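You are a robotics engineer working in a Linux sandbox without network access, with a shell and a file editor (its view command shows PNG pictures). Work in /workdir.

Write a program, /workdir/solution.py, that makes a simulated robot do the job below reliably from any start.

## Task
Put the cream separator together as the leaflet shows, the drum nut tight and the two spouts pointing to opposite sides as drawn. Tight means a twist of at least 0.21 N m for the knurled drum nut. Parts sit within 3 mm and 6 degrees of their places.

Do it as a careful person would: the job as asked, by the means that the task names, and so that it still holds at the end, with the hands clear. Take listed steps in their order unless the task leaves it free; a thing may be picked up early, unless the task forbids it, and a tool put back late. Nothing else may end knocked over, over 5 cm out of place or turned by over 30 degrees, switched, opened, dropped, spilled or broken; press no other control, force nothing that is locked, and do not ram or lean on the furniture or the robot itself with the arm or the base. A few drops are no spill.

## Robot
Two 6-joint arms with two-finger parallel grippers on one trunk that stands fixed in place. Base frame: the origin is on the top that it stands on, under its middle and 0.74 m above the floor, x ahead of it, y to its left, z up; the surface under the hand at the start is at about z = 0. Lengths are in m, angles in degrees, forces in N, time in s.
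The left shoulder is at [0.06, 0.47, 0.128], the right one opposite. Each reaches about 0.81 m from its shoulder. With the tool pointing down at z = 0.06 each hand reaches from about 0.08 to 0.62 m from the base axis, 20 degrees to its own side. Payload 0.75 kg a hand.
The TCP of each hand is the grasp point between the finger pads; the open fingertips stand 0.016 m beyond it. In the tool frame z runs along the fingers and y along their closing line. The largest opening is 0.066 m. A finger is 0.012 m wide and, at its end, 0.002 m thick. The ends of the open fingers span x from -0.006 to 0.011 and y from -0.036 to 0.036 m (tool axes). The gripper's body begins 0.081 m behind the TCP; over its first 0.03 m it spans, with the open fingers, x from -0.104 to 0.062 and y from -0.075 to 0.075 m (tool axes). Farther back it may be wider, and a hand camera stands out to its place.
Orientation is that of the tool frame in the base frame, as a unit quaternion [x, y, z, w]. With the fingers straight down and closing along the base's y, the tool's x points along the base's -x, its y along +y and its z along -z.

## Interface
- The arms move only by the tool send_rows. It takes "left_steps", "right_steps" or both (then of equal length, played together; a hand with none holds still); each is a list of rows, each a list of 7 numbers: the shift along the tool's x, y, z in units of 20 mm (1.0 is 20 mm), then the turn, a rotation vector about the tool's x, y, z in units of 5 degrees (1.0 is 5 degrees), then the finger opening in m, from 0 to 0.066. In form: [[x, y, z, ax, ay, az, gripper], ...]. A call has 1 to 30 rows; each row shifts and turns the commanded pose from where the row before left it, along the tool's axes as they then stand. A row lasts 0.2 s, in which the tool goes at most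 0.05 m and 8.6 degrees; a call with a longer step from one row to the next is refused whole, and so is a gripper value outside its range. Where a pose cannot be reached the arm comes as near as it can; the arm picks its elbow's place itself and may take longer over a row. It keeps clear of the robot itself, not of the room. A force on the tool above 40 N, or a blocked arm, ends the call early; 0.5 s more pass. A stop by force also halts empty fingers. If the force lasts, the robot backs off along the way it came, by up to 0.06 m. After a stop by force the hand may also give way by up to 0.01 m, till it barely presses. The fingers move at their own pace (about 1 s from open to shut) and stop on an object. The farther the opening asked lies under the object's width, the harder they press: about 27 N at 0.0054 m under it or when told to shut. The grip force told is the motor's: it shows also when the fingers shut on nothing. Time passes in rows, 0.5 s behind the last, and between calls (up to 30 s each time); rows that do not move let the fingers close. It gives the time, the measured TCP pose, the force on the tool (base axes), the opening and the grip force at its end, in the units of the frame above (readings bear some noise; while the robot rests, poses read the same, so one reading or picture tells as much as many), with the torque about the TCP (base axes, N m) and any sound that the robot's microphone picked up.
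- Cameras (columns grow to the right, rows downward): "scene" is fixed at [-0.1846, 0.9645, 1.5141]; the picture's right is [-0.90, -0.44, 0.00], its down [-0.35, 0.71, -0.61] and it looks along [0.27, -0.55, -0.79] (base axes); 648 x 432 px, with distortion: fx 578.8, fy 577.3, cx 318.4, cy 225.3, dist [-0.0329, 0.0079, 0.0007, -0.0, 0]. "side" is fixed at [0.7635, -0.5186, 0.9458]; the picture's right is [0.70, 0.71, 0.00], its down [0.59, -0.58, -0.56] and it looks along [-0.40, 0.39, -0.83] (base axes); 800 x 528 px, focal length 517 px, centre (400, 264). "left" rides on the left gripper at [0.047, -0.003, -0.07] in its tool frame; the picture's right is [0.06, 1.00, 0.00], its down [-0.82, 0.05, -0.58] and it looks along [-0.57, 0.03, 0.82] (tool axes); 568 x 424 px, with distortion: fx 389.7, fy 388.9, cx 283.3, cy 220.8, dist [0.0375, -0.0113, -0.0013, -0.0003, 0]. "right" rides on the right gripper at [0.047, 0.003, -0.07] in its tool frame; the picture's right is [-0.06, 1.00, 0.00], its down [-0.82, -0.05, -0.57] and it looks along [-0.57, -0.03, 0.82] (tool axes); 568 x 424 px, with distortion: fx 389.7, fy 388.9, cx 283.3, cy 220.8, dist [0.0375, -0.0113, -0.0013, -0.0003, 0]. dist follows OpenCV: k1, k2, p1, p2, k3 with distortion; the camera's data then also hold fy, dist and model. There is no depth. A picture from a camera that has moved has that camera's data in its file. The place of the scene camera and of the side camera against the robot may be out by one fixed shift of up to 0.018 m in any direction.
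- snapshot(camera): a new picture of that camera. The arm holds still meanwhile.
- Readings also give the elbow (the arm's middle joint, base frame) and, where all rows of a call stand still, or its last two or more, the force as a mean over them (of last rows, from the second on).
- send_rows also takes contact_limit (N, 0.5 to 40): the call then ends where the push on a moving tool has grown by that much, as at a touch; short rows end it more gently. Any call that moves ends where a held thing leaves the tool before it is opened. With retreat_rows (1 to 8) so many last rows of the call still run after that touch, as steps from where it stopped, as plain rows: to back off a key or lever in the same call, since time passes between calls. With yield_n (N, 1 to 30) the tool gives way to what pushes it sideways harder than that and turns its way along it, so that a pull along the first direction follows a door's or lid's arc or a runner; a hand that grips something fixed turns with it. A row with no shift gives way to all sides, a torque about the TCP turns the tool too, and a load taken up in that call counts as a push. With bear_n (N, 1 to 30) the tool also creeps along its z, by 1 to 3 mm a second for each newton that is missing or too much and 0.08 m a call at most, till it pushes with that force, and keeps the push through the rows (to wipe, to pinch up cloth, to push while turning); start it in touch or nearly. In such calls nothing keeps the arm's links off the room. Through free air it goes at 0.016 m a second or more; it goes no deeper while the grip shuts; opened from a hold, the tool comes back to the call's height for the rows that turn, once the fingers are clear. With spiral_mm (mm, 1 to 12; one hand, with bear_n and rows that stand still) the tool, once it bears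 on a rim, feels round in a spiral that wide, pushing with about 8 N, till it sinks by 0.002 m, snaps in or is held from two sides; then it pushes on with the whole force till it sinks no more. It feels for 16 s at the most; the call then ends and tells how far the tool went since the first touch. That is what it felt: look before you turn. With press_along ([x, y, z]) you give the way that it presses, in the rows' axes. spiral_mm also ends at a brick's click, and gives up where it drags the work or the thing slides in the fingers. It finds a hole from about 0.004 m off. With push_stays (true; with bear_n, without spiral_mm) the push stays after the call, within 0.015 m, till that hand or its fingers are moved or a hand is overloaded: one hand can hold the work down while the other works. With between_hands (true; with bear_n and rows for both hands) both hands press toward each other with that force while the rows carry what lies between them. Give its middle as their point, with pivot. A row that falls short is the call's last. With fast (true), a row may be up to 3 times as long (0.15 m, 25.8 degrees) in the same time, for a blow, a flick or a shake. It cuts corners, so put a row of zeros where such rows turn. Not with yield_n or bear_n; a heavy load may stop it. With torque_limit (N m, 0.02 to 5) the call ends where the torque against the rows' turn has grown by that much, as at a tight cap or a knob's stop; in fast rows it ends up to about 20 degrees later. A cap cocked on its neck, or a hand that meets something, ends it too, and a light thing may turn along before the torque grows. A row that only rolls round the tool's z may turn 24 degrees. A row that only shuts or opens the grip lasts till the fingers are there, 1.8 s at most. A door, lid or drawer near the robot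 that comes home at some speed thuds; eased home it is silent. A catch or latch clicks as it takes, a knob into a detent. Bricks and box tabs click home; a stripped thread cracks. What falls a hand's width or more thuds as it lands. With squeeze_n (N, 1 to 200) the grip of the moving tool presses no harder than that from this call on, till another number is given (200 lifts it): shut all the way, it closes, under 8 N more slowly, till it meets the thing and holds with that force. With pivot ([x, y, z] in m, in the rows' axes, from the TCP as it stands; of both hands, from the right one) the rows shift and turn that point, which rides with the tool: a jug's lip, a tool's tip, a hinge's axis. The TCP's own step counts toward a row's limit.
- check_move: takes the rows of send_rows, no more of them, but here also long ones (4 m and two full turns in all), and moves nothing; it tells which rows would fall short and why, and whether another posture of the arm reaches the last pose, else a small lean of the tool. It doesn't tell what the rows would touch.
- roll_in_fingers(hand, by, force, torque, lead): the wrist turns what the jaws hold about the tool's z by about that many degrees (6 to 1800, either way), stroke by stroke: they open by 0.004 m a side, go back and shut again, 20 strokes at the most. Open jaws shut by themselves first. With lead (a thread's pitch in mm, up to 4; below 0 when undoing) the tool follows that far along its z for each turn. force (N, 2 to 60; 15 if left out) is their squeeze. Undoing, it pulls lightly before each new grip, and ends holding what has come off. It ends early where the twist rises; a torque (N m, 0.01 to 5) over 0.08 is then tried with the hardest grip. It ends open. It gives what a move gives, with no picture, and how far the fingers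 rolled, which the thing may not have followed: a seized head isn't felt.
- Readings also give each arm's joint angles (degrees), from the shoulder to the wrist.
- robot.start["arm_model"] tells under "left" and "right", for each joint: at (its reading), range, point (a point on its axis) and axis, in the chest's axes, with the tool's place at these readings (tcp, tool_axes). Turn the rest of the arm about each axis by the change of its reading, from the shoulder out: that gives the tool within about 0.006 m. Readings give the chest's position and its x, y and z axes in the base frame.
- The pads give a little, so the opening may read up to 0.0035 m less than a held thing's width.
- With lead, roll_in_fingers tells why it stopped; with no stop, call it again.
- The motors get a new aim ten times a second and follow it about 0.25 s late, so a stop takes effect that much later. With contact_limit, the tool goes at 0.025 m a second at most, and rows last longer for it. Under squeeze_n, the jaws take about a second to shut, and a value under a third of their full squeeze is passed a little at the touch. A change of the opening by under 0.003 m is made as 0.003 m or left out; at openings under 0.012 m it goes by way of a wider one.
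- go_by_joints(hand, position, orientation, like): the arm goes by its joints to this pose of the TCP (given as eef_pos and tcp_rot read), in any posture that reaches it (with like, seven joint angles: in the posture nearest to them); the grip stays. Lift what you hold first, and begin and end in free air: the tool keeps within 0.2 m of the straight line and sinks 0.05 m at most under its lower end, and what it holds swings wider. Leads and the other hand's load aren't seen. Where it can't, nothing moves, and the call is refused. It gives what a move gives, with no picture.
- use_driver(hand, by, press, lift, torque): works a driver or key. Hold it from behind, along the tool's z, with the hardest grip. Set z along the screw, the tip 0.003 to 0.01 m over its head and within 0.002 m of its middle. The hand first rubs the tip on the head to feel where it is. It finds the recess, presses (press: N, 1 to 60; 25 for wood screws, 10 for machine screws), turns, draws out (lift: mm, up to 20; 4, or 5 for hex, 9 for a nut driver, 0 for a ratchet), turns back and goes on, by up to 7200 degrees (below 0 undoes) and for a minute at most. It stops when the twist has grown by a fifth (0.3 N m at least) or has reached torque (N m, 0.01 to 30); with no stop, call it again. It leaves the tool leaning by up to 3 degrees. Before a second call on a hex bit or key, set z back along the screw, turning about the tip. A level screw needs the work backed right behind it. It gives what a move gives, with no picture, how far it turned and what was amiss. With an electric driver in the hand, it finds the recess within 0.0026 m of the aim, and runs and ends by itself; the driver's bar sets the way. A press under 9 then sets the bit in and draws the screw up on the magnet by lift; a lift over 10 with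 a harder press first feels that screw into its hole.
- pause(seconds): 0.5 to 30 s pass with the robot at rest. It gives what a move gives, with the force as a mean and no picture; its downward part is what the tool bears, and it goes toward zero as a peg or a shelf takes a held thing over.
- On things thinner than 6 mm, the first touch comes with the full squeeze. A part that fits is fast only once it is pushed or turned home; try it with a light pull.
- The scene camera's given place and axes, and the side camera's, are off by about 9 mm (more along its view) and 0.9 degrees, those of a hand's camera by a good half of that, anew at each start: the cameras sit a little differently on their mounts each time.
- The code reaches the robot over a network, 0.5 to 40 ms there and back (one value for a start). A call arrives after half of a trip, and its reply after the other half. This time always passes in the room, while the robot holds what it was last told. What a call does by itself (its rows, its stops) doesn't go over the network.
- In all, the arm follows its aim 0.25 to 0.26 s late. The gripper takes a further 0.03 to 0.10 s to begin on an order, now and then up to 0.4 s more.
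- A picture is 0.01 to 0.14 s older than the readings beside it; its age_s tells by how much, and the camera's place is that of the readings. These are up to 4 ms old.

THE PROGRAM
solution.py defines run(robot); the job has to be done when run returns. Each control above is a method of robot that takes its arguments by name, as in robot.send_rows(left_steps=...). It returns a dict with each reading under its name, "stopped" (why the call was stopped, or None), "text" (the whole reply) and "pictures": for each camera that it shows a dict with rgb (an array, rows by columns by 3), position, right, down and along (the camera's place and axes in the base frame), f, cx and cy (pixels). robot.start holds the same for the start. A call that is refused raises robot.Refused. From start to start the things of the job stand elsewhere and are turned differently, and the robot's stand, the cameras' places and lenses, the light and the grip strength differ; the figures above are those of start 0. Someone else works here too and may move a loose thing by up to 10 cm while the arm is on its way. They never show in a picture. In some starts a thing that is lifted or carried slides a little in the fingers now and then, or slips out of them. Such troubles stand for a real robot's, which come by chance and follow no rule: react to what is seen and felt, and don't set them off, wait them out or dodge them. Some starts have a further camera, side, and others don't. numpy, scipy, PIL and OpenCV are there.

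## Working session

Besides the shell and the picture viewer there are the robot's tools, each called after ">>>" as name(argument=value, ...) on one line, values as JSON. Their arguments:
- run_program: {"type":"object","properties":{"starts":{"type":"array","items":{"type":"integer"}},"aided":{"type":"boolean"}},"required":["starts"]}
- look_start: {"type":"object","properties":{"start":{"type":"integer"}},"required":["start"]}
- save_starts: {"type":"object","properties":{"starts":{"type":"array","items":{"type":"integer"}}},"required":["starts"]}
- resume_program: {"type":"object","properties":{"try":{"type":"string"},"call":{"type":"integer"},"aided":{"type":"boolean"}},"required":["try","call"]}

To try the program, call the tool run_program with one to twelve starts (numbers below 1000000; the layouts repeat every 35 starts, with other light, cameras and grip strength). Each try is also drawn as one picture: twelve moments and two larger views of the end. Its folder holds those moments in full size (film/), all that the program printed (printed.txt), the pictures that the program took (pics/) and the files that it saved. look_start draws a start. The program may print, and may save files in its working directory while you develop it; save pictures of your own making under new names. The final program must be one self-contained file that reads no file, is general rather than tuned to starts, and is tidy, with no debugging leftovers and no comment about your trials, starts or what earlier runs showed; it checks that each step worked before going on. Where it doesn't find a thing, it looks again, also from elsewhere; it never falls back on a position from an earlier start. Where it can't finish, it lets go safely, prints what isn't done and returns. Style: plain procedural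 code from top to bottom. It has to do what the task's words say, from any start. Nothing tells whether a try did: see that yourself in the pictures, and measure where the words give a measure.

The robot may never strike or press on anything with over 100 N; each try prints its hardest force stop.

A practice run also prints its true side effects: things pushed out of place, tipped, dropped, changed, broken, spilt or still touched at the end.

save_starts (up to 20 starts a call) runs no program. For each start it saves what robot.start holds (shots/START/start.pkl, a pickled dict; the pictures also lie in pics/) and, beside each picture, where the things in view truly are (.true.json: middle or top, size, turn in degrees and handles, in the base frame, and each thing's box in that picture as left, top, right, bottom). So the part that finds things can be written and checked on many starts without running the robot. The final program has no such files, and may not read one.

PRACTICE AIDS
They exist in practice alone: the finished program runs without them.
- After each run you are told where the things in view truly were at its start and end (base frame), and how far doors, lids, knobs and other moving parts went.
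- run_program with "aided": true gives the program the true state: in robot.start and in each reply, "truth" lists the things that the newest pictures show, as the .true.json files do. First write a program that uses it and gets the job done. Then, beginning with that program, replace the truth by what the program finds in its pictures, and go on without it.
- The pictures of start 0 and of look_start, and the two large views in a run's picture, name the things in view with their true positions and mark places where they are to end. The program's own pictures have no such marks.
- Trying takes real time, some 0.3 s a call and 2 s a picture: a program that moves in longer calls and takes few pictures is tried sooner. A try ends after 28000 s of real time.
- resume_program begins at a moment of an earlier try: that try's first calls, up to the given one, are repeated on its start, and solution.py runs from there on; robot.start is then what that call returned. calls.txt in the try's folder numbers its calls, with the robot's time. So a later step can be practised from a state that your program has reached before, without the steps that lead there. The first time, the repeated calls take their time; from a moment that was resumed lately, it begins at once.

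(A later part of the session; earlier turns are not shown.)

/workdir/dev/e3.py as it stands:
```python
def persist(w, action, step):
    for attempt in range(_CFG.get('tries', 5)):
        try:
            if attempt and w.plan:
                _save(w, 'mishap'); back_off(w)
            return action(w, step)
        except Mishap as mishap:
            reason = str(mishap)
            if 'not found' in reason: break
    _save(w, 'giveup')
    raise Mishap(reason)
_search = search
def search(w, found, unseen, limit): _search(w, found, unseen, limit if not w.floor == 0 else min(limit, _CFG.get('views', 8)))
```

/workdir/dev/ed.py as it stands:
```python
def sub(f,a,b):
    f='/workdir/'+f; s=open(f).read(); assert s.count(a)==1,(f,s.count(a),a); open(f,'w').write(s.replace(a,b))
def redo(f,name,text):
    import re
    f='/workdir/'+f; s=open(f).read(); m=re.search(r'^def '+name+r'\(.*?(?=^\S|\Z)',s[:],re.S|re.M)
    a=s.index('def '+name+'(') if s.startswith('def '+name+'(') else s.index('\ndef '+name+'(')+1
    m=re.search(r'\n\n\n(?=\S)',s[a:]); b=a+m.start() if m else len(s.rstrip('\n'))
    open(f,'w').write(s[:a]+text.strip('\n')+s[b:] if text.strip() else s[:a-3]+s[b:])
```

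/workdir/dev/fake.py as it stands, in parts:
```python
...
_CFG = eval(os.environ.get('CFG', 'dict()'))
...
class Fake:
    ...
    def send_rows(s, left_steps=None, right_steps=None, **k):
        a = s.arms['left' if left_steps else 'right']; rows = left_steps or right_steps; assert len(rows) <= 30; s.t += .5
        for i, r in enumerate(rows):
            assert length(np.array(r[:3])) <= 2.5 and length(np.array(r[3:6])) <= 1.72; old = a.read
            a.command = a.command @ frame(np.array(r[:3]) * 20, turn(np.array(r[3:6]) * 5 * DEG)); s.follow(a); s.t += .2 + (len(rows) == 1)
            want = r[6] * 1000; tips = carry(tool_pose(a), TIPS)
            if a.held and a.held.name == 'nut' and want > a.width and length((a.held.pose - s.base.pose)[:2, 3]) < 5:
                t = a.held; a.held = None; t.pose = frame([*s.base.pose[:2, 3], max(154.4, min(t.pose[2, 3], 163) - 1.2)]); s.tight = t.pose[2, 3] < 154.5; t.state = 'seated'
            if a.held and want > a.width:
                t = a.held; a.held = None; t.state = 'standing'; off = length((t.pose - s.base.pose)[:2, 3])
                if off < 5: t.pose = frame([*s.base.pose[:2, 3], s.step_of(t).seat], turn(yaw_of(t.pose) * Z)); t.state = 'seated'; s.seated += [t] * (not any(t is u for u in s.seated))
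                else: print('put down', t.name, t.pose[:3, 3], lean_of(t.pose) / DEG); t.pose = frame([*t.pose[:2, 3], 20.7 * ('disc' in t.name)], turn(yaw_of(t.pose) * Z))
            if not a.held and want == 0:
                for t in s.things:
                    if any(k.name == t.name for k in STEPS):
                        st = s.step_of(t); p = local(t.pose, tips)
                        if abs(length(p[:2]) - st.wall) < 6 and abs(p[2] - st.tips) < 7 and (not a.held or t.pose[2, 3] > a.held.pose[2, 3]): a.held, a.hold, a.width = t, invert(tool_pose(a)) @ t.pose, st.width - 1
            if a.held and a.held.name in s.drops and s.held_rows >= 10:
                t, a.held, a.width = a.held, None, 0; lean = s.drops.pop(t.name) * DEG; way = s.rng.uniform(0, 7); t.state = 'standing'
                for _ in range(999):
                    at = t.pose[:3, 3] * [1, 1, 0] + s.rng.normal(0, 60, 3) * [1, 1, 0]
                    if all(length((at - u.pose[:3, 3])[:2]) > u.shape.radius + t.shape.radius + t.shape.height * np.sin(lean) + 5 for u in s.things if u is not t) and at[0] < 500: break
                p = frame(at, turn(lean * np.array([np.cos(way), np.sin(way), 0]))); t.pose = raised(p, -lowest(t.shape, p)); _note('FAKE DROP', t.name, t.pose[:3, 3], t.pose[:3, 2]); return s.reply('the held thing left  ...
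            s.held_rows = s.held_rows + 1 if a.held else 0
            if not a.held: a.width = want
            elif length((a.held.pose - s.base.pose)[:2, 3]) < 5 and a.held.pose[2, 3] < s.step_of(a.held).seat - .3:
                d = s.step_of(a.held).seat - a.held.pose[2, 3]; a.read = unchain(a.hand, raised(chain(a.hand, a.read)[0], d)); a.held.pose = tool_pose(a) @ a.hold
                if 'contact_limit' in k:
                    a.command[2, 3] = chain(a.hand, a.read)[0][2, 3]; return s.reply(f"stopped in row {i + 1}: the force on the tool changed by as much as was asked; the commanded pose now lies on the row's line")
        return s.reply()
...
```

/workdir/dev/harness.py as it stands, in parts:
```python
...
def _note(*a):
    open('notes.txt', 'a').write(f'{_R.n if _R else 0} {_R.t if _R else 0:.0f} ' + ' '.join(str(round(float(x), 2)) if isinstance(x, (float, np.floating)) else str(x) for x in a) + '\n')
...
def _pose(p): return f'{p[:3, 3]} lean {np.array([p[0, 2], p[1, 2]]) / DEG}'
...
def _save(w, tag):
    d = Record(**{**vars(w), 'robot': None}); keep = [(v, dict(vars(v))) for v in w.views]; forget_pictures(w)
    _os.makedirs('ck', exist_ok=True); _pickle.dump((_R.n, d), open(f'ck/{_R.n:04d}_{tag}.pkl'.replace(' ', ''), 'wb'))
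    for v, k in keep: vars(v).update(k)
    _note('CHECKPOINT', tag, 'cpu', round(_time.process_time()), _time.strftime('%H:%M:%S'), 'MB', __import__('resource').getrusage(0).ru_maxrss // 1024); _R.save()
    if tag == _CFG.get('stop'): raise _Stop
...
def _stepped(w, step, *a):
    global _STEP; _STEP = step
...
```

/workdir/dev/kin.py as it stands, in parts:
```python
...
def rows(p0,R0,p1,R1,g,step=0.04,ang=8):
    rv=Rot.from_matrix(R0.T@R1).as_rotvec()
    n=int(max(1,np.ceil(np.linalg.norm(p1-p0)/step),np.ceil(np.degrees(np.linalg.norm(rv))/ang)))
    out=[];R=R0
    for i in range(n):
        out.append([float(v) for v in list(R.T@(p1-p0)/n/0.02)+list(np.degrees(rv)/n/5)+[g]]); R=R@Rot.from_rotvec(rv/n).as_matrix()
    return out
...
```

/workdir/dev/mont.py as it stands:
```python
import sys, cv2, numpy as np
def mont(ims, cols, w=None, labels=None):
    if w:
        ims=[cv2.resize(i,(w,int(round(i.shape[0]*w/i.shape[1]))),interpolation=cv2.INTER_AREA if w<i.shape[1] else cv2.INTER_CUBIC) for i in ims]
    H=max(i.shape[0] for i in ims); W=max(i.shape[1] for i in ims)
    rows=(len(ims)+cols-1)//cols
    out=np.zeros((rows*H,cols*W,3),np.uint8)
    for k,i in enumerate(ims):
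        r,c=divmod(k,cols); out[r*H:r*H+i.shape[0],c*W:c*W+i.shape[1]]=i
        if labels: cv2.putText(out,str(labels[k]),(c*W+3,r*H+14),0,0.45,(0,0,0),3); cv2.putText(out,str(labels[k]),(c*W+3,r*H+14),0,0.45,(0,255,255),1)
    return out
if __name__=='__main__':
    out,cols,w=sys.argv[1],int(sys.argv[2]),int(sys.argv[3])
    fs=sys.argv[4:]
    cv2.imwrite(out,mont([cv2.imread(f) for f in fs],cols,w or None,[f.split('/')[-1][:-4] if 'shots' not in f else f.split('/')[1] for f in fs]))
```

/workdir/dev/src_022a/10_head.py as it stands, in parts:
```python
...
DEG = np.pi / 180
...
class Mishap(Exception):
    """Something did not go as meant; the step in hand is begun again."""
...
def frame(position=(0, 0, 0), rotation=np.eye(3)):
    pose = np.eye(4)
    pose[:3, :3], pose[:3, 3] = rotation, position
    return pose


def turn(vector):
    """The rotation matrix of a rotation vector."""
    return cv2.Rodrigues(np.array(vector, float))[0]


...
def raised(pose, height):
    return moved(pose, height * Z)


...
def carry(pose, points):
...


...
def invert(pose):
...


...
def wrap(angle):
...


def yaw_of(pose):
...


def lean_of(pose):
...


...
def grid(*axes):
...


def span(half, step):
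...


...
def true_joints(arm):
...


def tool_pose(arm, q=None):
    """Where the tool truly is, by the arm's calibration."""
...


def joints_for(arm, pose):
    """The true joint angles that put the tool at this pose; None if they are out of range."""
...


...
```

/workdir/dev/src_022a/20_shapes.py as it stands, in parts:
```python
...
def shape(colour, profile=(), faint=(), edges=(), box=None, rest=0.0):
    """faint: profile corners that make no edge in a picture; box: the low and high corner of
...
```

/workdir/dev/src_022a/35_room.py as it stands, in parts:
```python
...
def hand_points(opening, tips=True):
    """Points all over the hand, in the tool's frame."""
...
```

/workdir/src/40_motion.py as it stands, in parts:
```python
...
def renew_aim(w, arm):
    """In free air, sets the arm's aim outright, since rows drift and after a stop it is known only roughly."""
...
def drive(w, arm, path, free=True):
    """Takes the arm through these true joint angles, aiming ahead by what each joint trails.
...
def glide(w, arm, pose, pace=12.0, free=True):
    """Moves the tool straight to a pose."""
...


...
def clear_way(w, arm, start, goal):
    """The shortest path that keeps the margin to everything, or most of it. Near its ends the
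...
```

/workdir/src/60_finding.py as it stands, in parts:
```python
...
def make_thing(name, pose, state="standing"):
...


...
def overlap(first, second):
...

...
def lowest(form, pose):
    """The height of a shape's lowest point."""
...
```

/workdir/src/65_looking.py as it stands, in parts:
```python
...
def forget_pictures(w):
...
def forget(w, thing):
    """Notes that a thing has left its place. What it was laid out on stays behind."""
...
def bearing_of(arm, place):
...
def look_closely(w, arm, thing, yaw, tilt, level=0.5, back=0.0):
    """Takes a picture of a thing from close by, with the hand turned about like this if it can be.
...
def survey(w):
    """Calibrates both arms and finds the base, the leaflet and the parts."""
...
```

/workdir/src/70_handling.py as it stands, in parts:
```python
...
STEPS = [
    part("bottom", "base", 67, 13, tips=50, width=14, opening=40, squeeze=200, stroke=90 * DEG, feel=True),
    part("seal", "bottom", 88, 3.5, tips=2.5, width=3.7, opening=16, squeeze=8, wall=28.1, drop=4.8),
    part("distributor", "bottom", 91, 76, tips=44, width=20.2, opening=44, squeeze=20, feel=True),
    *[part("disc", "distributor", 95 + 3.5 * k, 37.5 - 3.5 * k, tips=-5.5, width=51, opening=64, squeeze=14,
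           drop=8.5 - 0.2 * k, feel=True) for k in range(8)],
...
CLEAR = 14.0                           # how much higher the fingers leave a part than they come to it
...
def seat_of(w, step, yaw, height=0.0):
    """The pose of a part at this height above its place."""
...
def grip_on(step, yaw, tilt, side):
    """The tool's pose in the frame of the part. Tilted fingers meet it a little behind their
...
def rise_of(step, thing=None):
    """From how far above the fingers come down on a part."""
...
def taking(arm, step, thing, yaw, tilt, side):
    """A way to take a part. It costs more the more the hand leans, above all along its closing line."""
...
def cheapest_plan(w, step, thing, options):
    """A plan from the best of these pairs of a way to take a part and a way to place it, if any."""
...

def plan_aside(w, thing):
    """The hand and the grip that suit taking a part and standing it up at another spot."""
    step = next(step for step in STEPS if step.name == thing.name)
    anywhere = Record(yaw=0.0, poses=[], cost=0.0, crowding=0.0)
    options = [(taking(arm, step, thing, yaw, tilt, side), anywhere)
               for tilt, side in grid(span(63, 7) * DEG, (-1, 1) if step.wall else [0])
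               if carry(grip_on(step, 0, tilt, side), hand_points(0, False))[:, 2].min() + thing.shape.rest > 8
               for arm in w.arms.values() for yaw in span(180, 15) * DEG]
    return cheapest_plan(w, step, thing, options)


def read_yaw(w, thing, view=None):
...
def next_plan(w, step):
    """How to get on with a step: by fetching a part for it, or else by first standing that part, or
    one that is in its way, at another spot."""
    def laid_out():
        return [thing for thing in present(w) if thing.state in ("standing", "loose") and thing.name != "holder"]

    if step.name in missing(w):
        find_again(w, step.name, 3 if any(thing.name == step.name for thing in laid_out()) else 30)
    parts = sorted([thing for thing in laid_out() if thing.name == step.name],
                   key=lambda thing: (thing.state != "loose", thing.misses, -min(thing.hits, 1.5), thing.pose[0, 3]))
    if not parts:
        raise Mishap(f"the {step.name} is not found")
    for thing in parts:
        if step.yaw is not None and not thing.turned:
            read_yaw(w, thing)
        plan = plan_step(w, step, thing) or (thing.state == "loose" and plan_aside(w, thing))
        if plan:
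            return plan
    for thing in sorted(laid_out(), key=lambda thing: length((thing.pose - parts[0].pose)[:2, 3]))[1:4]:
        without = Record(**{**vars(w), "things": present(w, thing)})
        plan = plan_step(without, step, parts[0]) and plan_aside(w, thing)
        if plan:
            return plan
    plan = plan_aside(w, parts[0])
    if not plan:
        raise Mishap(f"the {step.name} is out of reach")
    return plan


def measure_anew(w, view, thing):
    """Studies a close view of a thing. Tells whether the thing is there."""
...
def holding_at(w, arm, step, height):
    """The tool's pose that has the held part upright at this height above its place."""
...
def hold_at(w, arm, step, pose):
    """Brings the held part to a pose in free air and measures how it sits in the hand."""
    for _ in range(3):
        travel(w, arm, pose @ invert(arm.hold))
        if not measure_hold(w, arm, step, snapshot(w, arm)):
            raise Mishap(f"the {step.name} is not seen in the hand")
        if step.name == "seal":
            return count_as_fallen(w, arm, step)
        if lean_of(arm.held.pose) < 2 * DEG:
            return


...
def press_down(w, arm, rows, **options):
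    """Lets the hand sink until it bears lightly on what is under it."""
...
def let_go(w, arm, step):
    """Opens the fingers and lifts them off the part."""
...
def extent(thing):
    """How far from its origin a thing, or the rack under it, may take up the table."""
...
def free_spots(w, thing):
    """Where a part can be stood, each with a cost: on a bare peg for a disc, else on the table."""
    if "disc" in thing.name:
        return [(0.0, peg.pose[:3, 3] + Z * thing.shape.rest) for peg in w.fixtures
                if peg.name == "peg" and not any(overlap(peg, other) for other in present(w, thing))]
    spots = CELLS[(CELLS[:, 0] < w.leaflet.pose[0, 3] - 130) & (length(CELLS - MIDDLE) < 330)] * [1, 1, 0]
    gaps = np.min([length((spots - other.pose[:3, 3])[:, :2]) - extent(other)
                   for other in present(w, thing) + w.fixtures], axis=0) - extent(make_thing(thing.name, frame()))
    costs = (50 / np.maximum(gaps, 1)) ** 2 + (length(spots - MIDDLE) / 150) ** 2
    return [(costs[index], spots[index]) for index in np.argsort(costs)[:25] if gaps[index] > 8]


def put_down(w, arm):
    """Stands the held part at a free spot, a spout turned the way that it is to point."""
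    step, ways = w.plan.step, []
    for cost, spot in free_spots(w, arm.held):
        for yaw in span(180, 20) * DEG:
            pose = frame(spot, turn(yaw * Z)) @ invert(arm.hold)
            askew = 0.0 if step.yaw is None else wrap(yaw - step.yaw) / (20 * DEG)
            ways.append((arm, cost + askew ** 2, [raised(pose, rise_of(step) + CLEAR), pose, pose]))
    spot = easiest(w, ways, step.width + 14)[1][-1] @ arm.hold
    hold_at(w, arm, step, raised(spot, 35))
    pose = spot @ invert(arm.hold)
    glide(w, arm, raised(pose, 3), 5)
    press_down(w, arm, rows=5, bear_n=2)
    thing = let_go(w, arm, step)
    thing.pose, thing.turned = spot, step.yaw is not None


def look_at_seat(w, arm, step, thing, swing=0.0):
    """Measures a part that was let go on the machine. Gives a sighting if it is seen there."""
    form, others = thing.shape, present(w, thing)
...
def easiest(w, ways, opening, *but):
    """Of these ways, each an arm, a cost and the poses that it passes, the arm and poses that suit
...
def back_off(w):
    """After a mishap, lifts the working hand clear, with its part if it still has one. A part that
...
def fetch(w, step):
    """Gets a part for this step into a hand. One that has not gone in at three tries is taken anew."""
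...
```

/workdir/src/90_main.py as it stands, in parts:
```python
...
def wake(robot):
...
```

```bash
cd /workdir; sed -i 's/and at\[0\] < 500: break/and 140 < at[0] < 500: break/' dev/fake.py
(time DROPS="{'bottom':72,'seal':0,'distributor':74,'disc':0,'top disc':25}" EXTRA=/workdir/dev/e3.py CFG="dict(only=[0,1,2,3,4,11])" python dev/fake.py 0) > /tmp/f0.txt 2>&1 &
(time DROPS="{'hood':90,'nut':90,'skim spout':8,'float':90,'tap':85}" EXTRA=/workdir/dev/e3.py CFG="dict(only=[0,12,13,14,15,16,17,18,19])" python dev/fake.py 13) > /tmp/f16.txt 2>&1; wait; cat /tmp/f16.txt /tmp/f0.txt; grep -hE 'MISHAP|PLAN|PUT|slow|FAKE|FALLEN' /tmp/fake{0,13}/notes.txt | cut -c1-150
```

```text
Stopped, since the hood is out of reach. Not done: hood, nut, skim spout, cream spout, chamber, float, bowl, tap.
calls 111 t 170.2 cpu 66 steps 1
13 closest (5.6, 102)

real	1m9.178s
user	1m5.560s
sys	0m0.366s
put down bottom [209.44 151.57   3.28] 0.026024759822925
put down disc [350.15 239.52  23.84] 0.07210143445714601
The cream separator is put together.
calls 282 t 458.3 cpu 142 steps 6
0 closest (1.6, 128)

real	2m21.584s
user	2m21.328s
sys	0m0.414s
44 66 PLAN bottom standing [ 164. -177.    0.] lean 0 ('right', '', 'tilt', 28, 'place', 52, 'cost', 2.3) cpu 0.05
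54 80 FAKE DROP bottom [194.99 -67.    25.8 ] [-0.87  0.39  0.31]
54 82 MISHAP the held thing left the tool
59 89   FALLEN? bottom 59 3 [196. -68.  25.] [-0.87  0.39  0.31] q0.70 cpu 11.9
61 92   FALLEN bottom [195.86 -67.85  25.26] lean [-49.64  22.48] axis [-0.87  0.39  0.31] low -0.54
61 92 PLAN bottom loose [196. -68.  25.] lean 72 None cpu 0.74
61 92 PLAN bottom loose [196. -68.  25.] lean 72 ('left', 'ASIDE', 'tilt', -56, 'place', 0, 'cost', 4.2) cpu 0.08
75 123   PUT DOWN bottom [210. 150.   0.]
75 123 PLAN bottom loose [210. 150.   0.] lean 0 ('right', '', 'tilt', 28, 'place', 52, 'cost', 2.6) cpu 0.02
100 169 PLAN seal standing [247.  18.  16.] lean 0 ('right', '', 'tilt', 49, 'place', 32, 'cost', 30.3) cpu 2.36
108 179 FAKE DROP seal [273.57 105.22   0.  ] [0. 0. 1.]
108 180 MISHAP the held thing left the tool
113 187   FALLEN? seal 113 8 [273. 103.   3.] [0.01 0.02 1.  ] q0.65 cpu 4.3
115 190   FALLEN seal [274.32 103.86   0.69] lean [-0.01  0.63] axis [-0.    0.01  1.  ] low 0.36
115 190 PLAN seal loose [274. 104.   1.] lean 1 ('left', '', 'tilt', 49, 'place', -45, 'cost', 29.6) cpu 1.79
120 201 MISHAP there is no clear way
122 204 PLAN seal loose [274. 105.   0.] lean 0 ('left', '', 'tilt', 49, 'place', -65, 'cost', 34.0) cpu 1.88
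129 216   slow way 30 2.07
138 235 PLAN distributor standing [ 261. -111.    0.] lean 0 ('right', '', 'tilt', 28, 'place', 52, 'cost', 5.4) cpu 0.56
149 251 FAKE DROP distributor [ 269.93 -158.62   24.03] [ 0.55 -0.79  0.28]
149 252 MISHAP the held thing left the tool
154 259   FALLEN? distributor 154 0 cpu 14.59
156 260   FALLEN? distributor 156 5 [ 270. -159.   23.] [ 0.55 -0.79  0.28] q0.68 cpu 14.68
158 262   FALLEN distributor [ 269.56 -159.08   23.66] lean [ 31.78 -45.04] axis [ 0.55 -0.79  0.27] low -0.39
158 262 PLAN distributor loose [ 270. -159.   24.] lean 74 ('right', '', 'tilt', 49, 'place', 32, 'cost', 11.2) cpu 0.15
177 295 PLAN disc standing [351. 239.  21.] lean 0 ('left', '', 'tilt', 28, 'place', -55, 'cost', 4.7) cpu 0.32
188 313 FAKE DROP disc [432.58 134.31   0.  ] [0. 0. 1.]
188 314 MISHAP the held thing left the tool
193 321   FALLEN? disc 193 5 [433. 133.  -1.] [ 0. -0.  1.] q0.92 cpu 12.3
195 324   FALLEN disc [432.89 133.27  -0.51] lean [-0.03  0.08] axis [-0.  0.  1.] low -0.55
195 324 PLAN disc loose [433. 133.  -1.] lean 0 ('left', 'ASIDE', 'tilt', 0, 'place', 0, 'cost', 2.0) cpu 0.72
210 346   PUT DOWN disc [351. 239.  21.]
210 346 PLAN disc loose [351. 239.  21.] lean 0 ('left', '', 'tilt', 28, 'place', -54, 'cost', 4.8) cpu 0.34
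229 374 PLAN disc standing [364. 317.  21.] lean 0 ('left', '', 'tilt', 28, 'place', -55, 'cost', 4.3) cpu 0.28
248 404 PLAN top disc standing [508. 211.  21.] lean 0 ('left', '', 'tilt', 28, 'place', -55, 'cost', 3.4) cpu 0.15
256 413 FAKE DROP top disc [436.27 109.81  10.78] [0.28 0.32 0.91]
256 414 MISHAP the held thing left the tool
261 421   FALLEN? top disc 261 5 [436. 109.  12.] [0.28 0.32 0.91] q0.96 cpu 4.29
263 424   FALLEN top disc [436.51 108.75  10.77] lean [16.08 18.04] axis [0.28 0.31 0.91] low 0.01
263 424 PLAN top disc loose [437. 109.  11.] lean 25 ('left', '', 'tilt', 28, 'place', -55, 'cost', 3.5) cpu 0.1
72 106 PLAN bottom standing [ 142. -116.    0.] lean 0 ('right', '', 'tilt', 14, 'place', 49, 'cost', 0.9) cpu 0.04
95 146 PLAN hood standing [425.  52.   0.] lean 0 ('right', '', 'tilt', 28, 'place', 49, 'cost', 2.8) cpu 0.08
103 156 FAKE DROP hood [447.71  54.25  31.05] [-0.36 -0.93  0.  ]
103 157 MISHAP the held thing left the tool
108 163   FALLEN? hood 108 1 [447.  52.  32.] [-0.37 -0.93  0.01] q0.68 cpu 11.83
110 166   FALLEN hood [447.92  52.64  30.98] lean [-20.92 -53.34] axis [-0.37 -0.93  0.  ] low -0.07
110 166 PLAN hood loose [448.  53.  31.] lean 90 None cpu 0.43
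110 166 PLAN hood loose [448.  53.  31.] lean 90 None cpu 0.97
110 166 PLAN hood loose [448.  53.  31.] lean 90 None cpu 0.44
110 166 PLAN hood loose [448.  53.  31.] lean 90 None cpu 0.53
110 166 PLAN hood loose [448.  53.  31.] lean 90 None cpu 0.43
110 166 PLAN hood loose [448.  53.  31.] lean 90 None cpu 0.89
110 166 MISHAP the hood is out of reach
110 166 PLAN hood loose [448.  53.  31.] lean 90 None cpu 0.43
110 166 PLAN hood loose [448.  53.  31.] lean 90 None cpu 0.95
110 166 PLAN hood loose [448.  53.  31.] lean 90 None cpu 0.44
110 166 PLAN hood loose [448.  53.  31.] lean 90 None cpu 0.45
110 166 PLAN hood loose [448.  53.  31.] lean 90 None cpu 0.42
110 166 PLAN hood loose [448.  53.  31.] lean 90 None cpu 0.92
110 166 MISHAP the hood is out of reach
110 166 PLAN hood loose [448.  53.  31.] lean 90 None cpu 0.5
110 166 PLAN hood loose [448.  53.  31.] lean 90 None cpu 1.0
110 166 PLAN hood loose [448.  53.  31.] lean 90 None cpu 0.49
110 166 PLAN hood loose [448.  53.  31.] lean 90 None cpu 0.4
110 166 PLAN hood loose [448.  53.  31.] lean 90 None cpu 0.41
110 166 PLAN hood loose [448.  53.  31.] lean 90 None cpu 0.92
110 166 MISHAP the hood is out of reach
110 166 PLAN hood loose [448.  53.  31.] lean 90 None cpu 0.5
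110 166 PLAN hood loose [448.  53.  31.] lean 90 None cpu 0.95
110 166 PLAN hood loose [448.  53.  31.] lean 90 None cpu 0.51
110 166 PLAN hood loose [448.  53.  31.] lean 90 None cpu 0.47
110 166 PLAN hood loose [448.  53.  31.] lean 90 None cpu 0.5
110 166 PLAN hood loose [448.  53.  31.] lean 90 None cpu 0.98
110 166 MISHAP the hood is out of reach
110 166 MISHAP the hood is out of reach
```

```bash
cd /workdir; cat > /tmp/e.py <<'E'
import sys; sys.path.insert(0,'/workdir/dev')
from ed import *
F='src/70_handling.py'
redo(F,'plan_aside','''
def plan_aside(w, thing):
    """The hand and the grip that suit taking a part to another spot, if possible so as to stand it up."""
    step, options = next(step for step in STEPS if step.name == thing.name), []
    for tilt, side in grid(span(91, 7) * DEG, (-1, 1) if step.wall else [0]):
        over_table = carry(grip_on(step, 0, tilt, side), hand_points(0, False))[:, 2].min() + thing.shape.rest
        anywhere = Record(yaw=0.0, poses=[], cost=20.0 * (over_table < 8 or abs(tilt) > 65 * DEG), crowding=0.0)
        options += [(taking(arm, step, thing, yaw, tilt, side), anywhere)
                    for arm in w.arms.values() for yaw in span(180, 15) * DEG]
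    return cheapest_plan(w, step, thing, options)
''')
sub(F," + w.fixtures], axis=0) - extent(make_thing(thing.name, frame()))"," + w.fixtures], axis=0) - extent(w.plan.thing)")
redo(F,'put_down','''
def put_down(w, arm):
    """Sets the held part down at a free spot: upright if the grip allows it, else as it lay, and a
    spout turned the way that it is to point."""
    step, ways = w.plan.step, []
    lying = frame(rotation=w.plan.thing.pose[:3, :3])
    for awkward, stance in ((0, frame()), (40, raised(lying, -lowest(arm.held.shape, lying)))):
        for cost, spot in free_spots(w, arm.held):
            for yaw in span(180, 20) * DEG:
                pose = frame(spot, turn(yaw * Z)) @ stance @ invert(arm.hold)
                askew = 0.0 if step.yaw is None else wrap(yaw - step.yaw) / (20 * DEG)
                ways.append((arm, awkward + cost + askew ** 2, [raised(pose, rise_of(step) + CLEAR), pose, pose]))
    spot = easiest(w, ways, step.width + 14)[1][-1] @ arm.hold
    hold_at(w, arm, step, raised(spot, 35))
    glide(w, arm, raised(spot @ invert(arm.hold), 3), 5)
    press_down(w, arm, rows=5, bear_n=2)
    thing = let_go(w, arm, step)
    thing.pose, thing.turned = spot, step.yaw is not None
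''')
sub(F,"        if lean_of(arm.held.pose) < 2 * DEG:\n            return\n","        if lean_of(invert(pose) @ arm.held.pose) < 2 * DEG:\n            return\n")
E
python /tmp/e.py; cat > dev/e5.py <<'E'
# deliberate drops, to practise the recovery
_rng = np.random.default_rng(int(''.join(c for c in __import__('os').getcwd().split('start')[-1] if c.isdigit()) or 0))
mate_of = lambda w, step: w.base
hover_height = lambda w, step: max({'bottom': 80, 'seal': 167, 'distributor': 167, 'disc': 167, 'top disc': 167, 'hood': 167, 'nut': 167, 'skim spout': 168, 'cream spout': 168, 'chamber': 178, 'float': 190, 'bowl': 209, 'tap': 231}[step.name] - step.seat, step.entry) + 22
_search = search
def search(w, found, unseen, limit): _search(w, found, unseen, limit if not w.floor == 0 else min(limit, 4))
def experiment(robot):
    w = wake(robot); survey(w); import time; t0 = time.time()
    for k in _CFG['drop']:
        if time.time() - t0 > _CFG.get('wall', 1800): break
        step = STEPS[k]; _stepped(w, step); stage = 0
        for attempt in range(4):
            try:
                if attempt: _save(w, 'mishap'); back_off(w)
                arm = fetch(w, step)
                if stage == 0:
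                    if arm.lost: renew_aim(w, arm)
                    path = clear_way(w, arm, true_joints(arm), joints_for(arm, holding_at(w, arm, step, hover_height(w, step))))
                    n = int(_rng.integers(2, max(4, len(path) * 0.7))); opening = arm.width + 5
                    send = w.robot.send_rows
                    def once(**k):
                        key = arm.hand + '_steps'; rows = k[key][:n + 2]; rows[n][6] = rows[n + 1][6] = min(opening, 66) / 1000
                        del w.robot.send_rows; r = dict(send(**{key: rows})); r['stopped'] = 'DROPPED'; return r
                    w.robot.send_rows = once; stage = 1
                    try: drive(w, arm, path)
                    except Mishap: pass
                    _note('FALLEN drop', step.name, 'row', n, 'of', len(path), (tool_pose(arm) @ arm.hold)[:3, 3].round())
                    arm.held.pose = tool_pose(arm) @ arm.hold; forget(w, arm.held); arm.held = None; arm.opening = step.opening
                    raise Mishap('dropped')
                hold_at(w, arm, step, seat_of(w, step, w.plan.seat_yaw, hover_height(w, step)))
                _note('FALLEN recovered', step.name, w.plan.thing.state, w.plan.thing.pose[:3, 3].round()); put_down(w, arm)
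                t = w.things[-1]; ok = measure_anew(w, look_closely(w, arm, t, bearing_of(arm, t.pose[:3, 3]), 0), t); _note('FALLEN stands', ok, _pose(t.pose))
                if ok and lean_of(t.pose) < 4 * DEG: t.state, t.hits, t.pose = 'standing', 1.5, frame([*t.pose[:2, 3], t.shape.rest if 'disc' in t.name else 0], turn(yaw_of(t.pose) * Z))
                if 'disc' in t.name: w.fixtures = [f for f in w.fixtures if not overlap(f, t)]
                if t.name == 'seal': t.state = 'loose'
                break
            except Mishap as m:
                if 'not found' in str(m) or 'out of reach' in str(m): break
        if w.working.held: break
        _save(w, f'drop{k}'); forget_pictures(w)
E
(time DROPS="{'hood':90,'nut':90,'skim spout':8,'float':90,'tap':85}" EXTRA=/workdir/dev/e3.py CFG="dict(only=[0,12,13,14,15,16,17,18,19])" python dev/fake.py 13) > /tmp/f16.txt 2>&1 &
(time EXTRA=/workdir/dev/e5.py CFG="dict(drop=[3,19])" python dev/fake.py 0) > /tmp/f0.txt 2>&1 ; wait; cat /tmp/f16.txt /tmp/f0.txt; grep -hE 'MISHAP|PLAN|PUT|slow|FAKE|FALLEN' /tmp/fake{0,13}/notes.txt | cut -c1-150 | uniq
```

```text
put down hood [ 119.72 -119.49   35.13] 90.18284407536676
Stopped, since the float is not found. Not done: float, bowl, tap.
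calls 314 t 506.2 cpu 140 steps 6
13 closest (0.0, 236)

real	2m9.655s
user	2m19.585s
sys	0m0.454s
put down disc [415.19  53.51 144.21] 2.526792856451985
put down disc [350.06 239.7   22.97] 0.030330993422199904
put down tap [472.14 -38.45 176.42] 0.015485966027467164
calls 106 t 157.6 cpu 61 steps 0
0 closest (7.5, 92)

real	1m1.850s
user	1m0.759s
sys	0m0.291s
44 66 PLAN disc standing [351. 239.  21.] lean 0 ('left', '', 'tilt', 28, 'place', -54, 'cost', 3.6) cpu 0.09
55 85 MISHAP DROPPED
55 85 FALLEN drop disc row 6 of 11 [416.  26. 159.]
55 85 MISHAP dropped
60 92   FALLEN? disc 60 0 cpu 11.13
62 94   FALLEN? disc 62 2 [415.  52.  22.] [ 0.   -0.03 -1.  ] q0.98 cpu 11.79
64 97   FALLEN disc [415.71  52.35  21.47] lean [0.92 0.6 ] axis [ 0.02  0.01 -1.  ] low 6.2
64 97 PLAN disc loose [416.  52.  21.] lean 179 None cpu 0.0
64 97 PLAN disc loose [416.  52.  21.] lean 179 None cpu 0.34
64 97 PLAN disc standing [364. 317.  21.] lean 0 ('left', '', 'tilt', 28, 'place', -55, 'cost', 3.2) cpu 0.1
73 110 FALLEN recovered disc gone [364. 317.  21.]
79 121   PUT DOWN disc [351. 238.  21.]
82 125 FALLEN stands True [350.75 238.56  20.35] lean [-0.05 -0.01]
82 125 PLAN tap standing [ 534. -118.    0.] lean 0 ('right', '', 'tilt', 35, 'place', 52, 'cost', 4.3) cpu 0.05
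93 142 MISHAP DROPPED
93 142 FALLEN drop tap row 5 of 10 [451. -31. 204.]
93 142 MISHAP dropped
98 148   FALLEN? tap 98 0 cpu 3.08
100 150   FALLEN? tap 100 0 cpu 0.02
102 153   FALLEN? tap 102 2 [472. -38.  11.] [-0.01 -0.17  0.99] q0.72 cpu 2.38
106 158   FALLEN? tap 106 0 cpu 0.03
106 158 MISHAP the tap is not found
72 106 PLAN bottom standing [ 142. -116.    0.] lean 0 ('right', '', 'tilt', 14, 'place', 49, 'cost', 0.9) cpu 0.05
95 146 PLAN hood standing [425.  52.   0.] lean 0 ('right', '', 'tilt', 28, 'place', 49, 'cost', 2.8) cpu 0.11
103 156 FAKE DROP hood [447.71  54.25  31.05] [-0.36 -0.93  0.  ]
103 157 MISHAP the held thing left the tool
108 163   FALLEN? hood 108 1 [447.  52.  32.] [-0.37 -0.93  0.01] q0.68 cpu 12.32
110 166   FALLEN hood [447.92  52.64  30.98] lean [-20.92 -53.34] axis [-0.37 -0.93  0.  ] low -0.07
110 166 PLAN hood loose [448.  53.  31.] lean 90 None cpu 0.47
110 166 PLAN hood loose [448.  53.  31.] lean 90 ('left', 'ASIDE', 'tilt', -91, 'place', 0, 'cost', 35.8) cpu 0.35
125 198   PUT DOWN hood [ 120. -120.   31.]
125 198 PLAN hood loose [ 120. -120.   31.] lean 90 None cpu 0.19
125 198 PLAN hood loose [ 120. -120.   31.] lean 90 ('left', 'ASIDE', 'tilt', -56, 'place', 0, 'cost', 6.0) cpu 0.02
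128 202 MISHAP the hood is not where it was
130 204 PLAN hood standing [ 120. -120.    0.] lean 0 ('right', '', 'tilt', 21, 'place', 49, 'cost', 2.2) cpu 0.12
149 236 PLAN nut standing [244.  99.   0.] lean 0 ('right', '', 'tilt', 14, 'place', 49, 'cost', 2.2) cpu 0.15
157 246 FAKE DROP nut [207.44 -14.76  16.  ] [0.24 0.97 0.  ]
157 247 MISHAP the held thing left the tool
162 253   FALLEN? nut 162 5 [208. -15.  16.] [0.23 0.97 0.08] q0.62 cpu 2.42
164 255   FALLEN nut [207.57 -15.82  16.86] lean [13.97 55.57] axis [0.24 0.97 0.01] low 0.86
164 255 PLAN nut loose [208. -16.  17.] lean 90 ('left', '', 'tilt', 49, 'place', -57, 'cost', 12.7) cpu 0.01
209 344 PLAN skim spout standing [ 295. -284.    0.] lean 0 ('right', '', 'tilt', 7, 'place', -11, 'cost', 17.9) cpu 0.74
220 362 FAKE DROP skim spout [ 304.74 -269.93    7.1 ] [ 0.14 -0.03  0.99]
220 364 MISHAP the held thing left the tool
225 370   FALLEN? skim spout 225 4 [ 304. -271.    6.] [ 0.14 -0.02  0.99] q0.72 cpu 8.78
227 372   FALLEN skim spout [ 303.63 -270.66    6.62] lean [ 7.96 -1.49] axis [ 0.14 -0.03  0.99] low -0.59
229 374 PLAN skim spout loose [ 304. -271.    7.] lean 8 ('right', '', 'tilt', 7, 'place', 9, 'cost', 17.2) cpu 0.8
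247 405 PLAN cream spout standing [ 427. -290.    0.] lean 0 ('right', '', 'tilt', 14, 'place', 29, 'cost', 1.2) cpu 0.18
265 434 PLAN chamber standing [ 258. -425.    0.] lean 0 ('right', '', 'tilt', 7, 'place', -1, 'cost', 1.0) cpu 0.28
281 459 PLAN float standing [ 519. -106.    0.] lean 0 ('right', '', 'tilt', 21, 'place', 49, 'cost', 3.9) cpu 0.32
288 471   slow way 20 2.29
289 471 FAKE DROP float [ 417.2  -248.81   20.  ] [ 0.98 -0.2   0.  ]
289 472 MISHAP the held thing left the tool
294 479   FALLEN? float 294 0 cpu 2.37
296 481   FALLEN? float 296 0 cpu 2.22
298 483   FALLEN? float 298 8 [ 416. -251.   22.] [ 0.98 -0.21  0.03] q0.92 cpu 3.36
302 488   FALLEN? float 302 0 cpu 0.03
304 490   FALLEN? float 304 0 cpu 0.03
306 494   FALLEN? float 306 5 [ 418. -249.   18.] [ 0.98 -0.22  0.04] q0.67 cpu 2.77
310 500   FALLEN? float 310 0 cpu 3.3
313 505   FALLEN? float 313 0 cpu 0.03
313 505 MISHAP the float is not found
```

```bash
cd /workdir; python dev/mont.py dev/v/a.png 3 568 /tmp/fake13/ov/{0298,0300,0306,0308}.jpg /tmp/fake0/ov/{0062,0064}.jpg
```

```text
(no output)
```

View /workdir/dev/v/a.png

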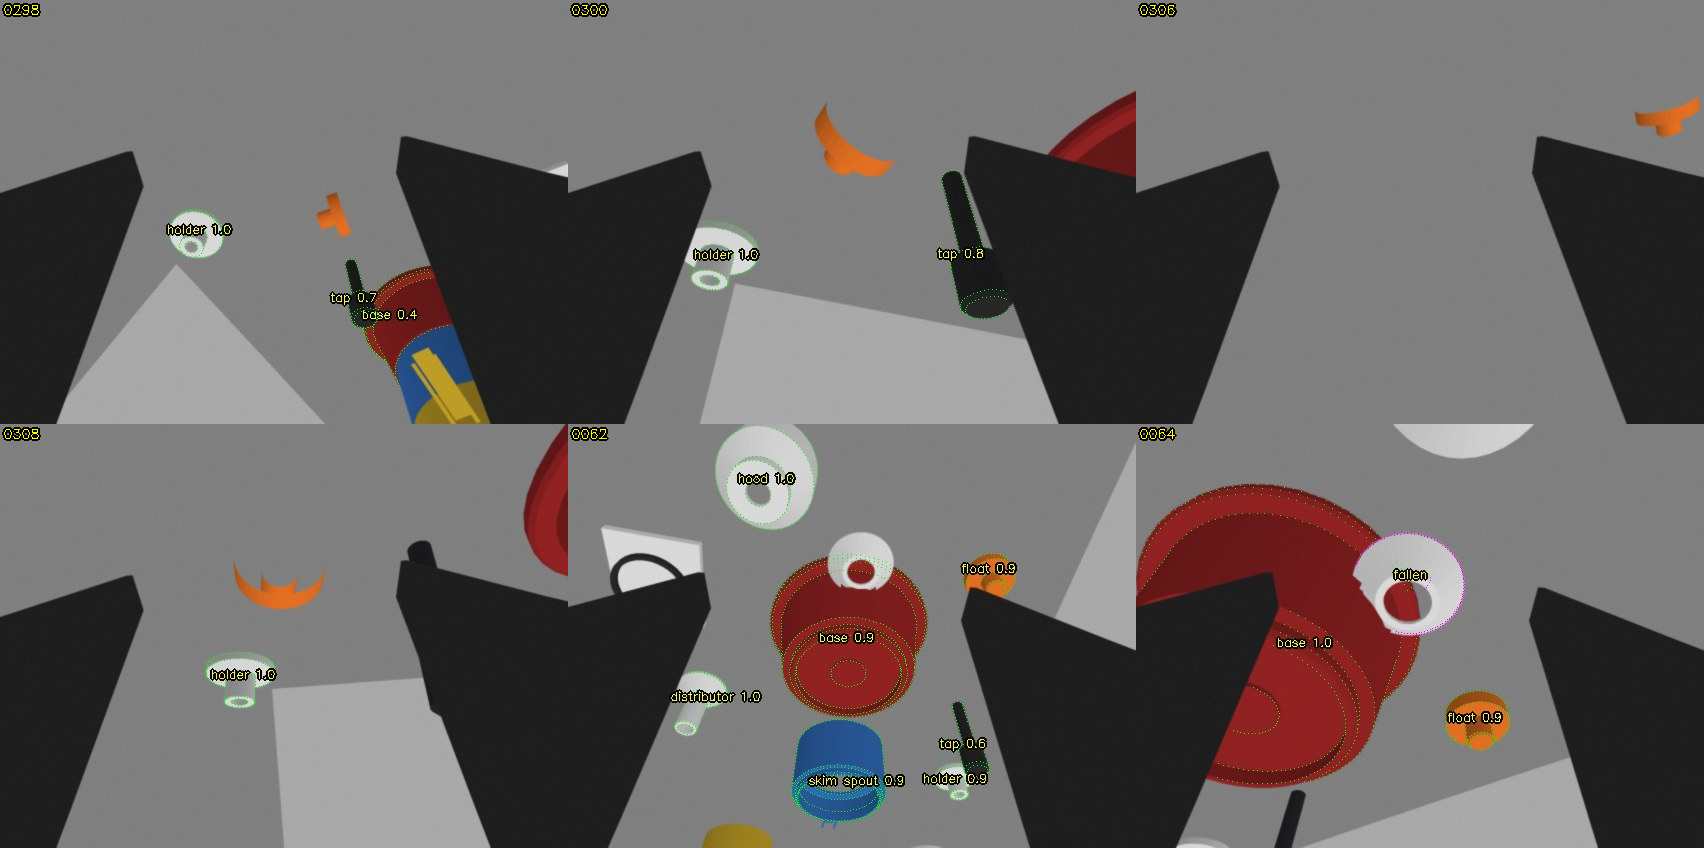

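```bash
cd /workdir; ls; wc -l src/*.py; ls runs | tail -5; cat dev/build.sh
```

```text
__pycache__
dev
pics
runs
shots
solution.py
src
start0
   182 src/10_head.py
    81 src/20_shapes.py
   243 src/30_vision.py
    93 src/35_room.py
   229 src/40_motion.py
   139 src/50_model.py
   260 src/60_finding.py
   232 src/65_looking.py
   675 src/70_handling.py
    59 src/90_main.py
  2193 total
020_start22
020_start23
020_start24
020_start26
021_start17
#!/bin/bash
# usage: dev/build.sh "dict(stop='done1', resume='...')" [extra.py]
cd /workdir; (cat src/*.py; echo; echo "_CFG = ${1:-dict()}"; cat $2 dev/harness.py) > solution.py; python -m py_compile solution.py
```

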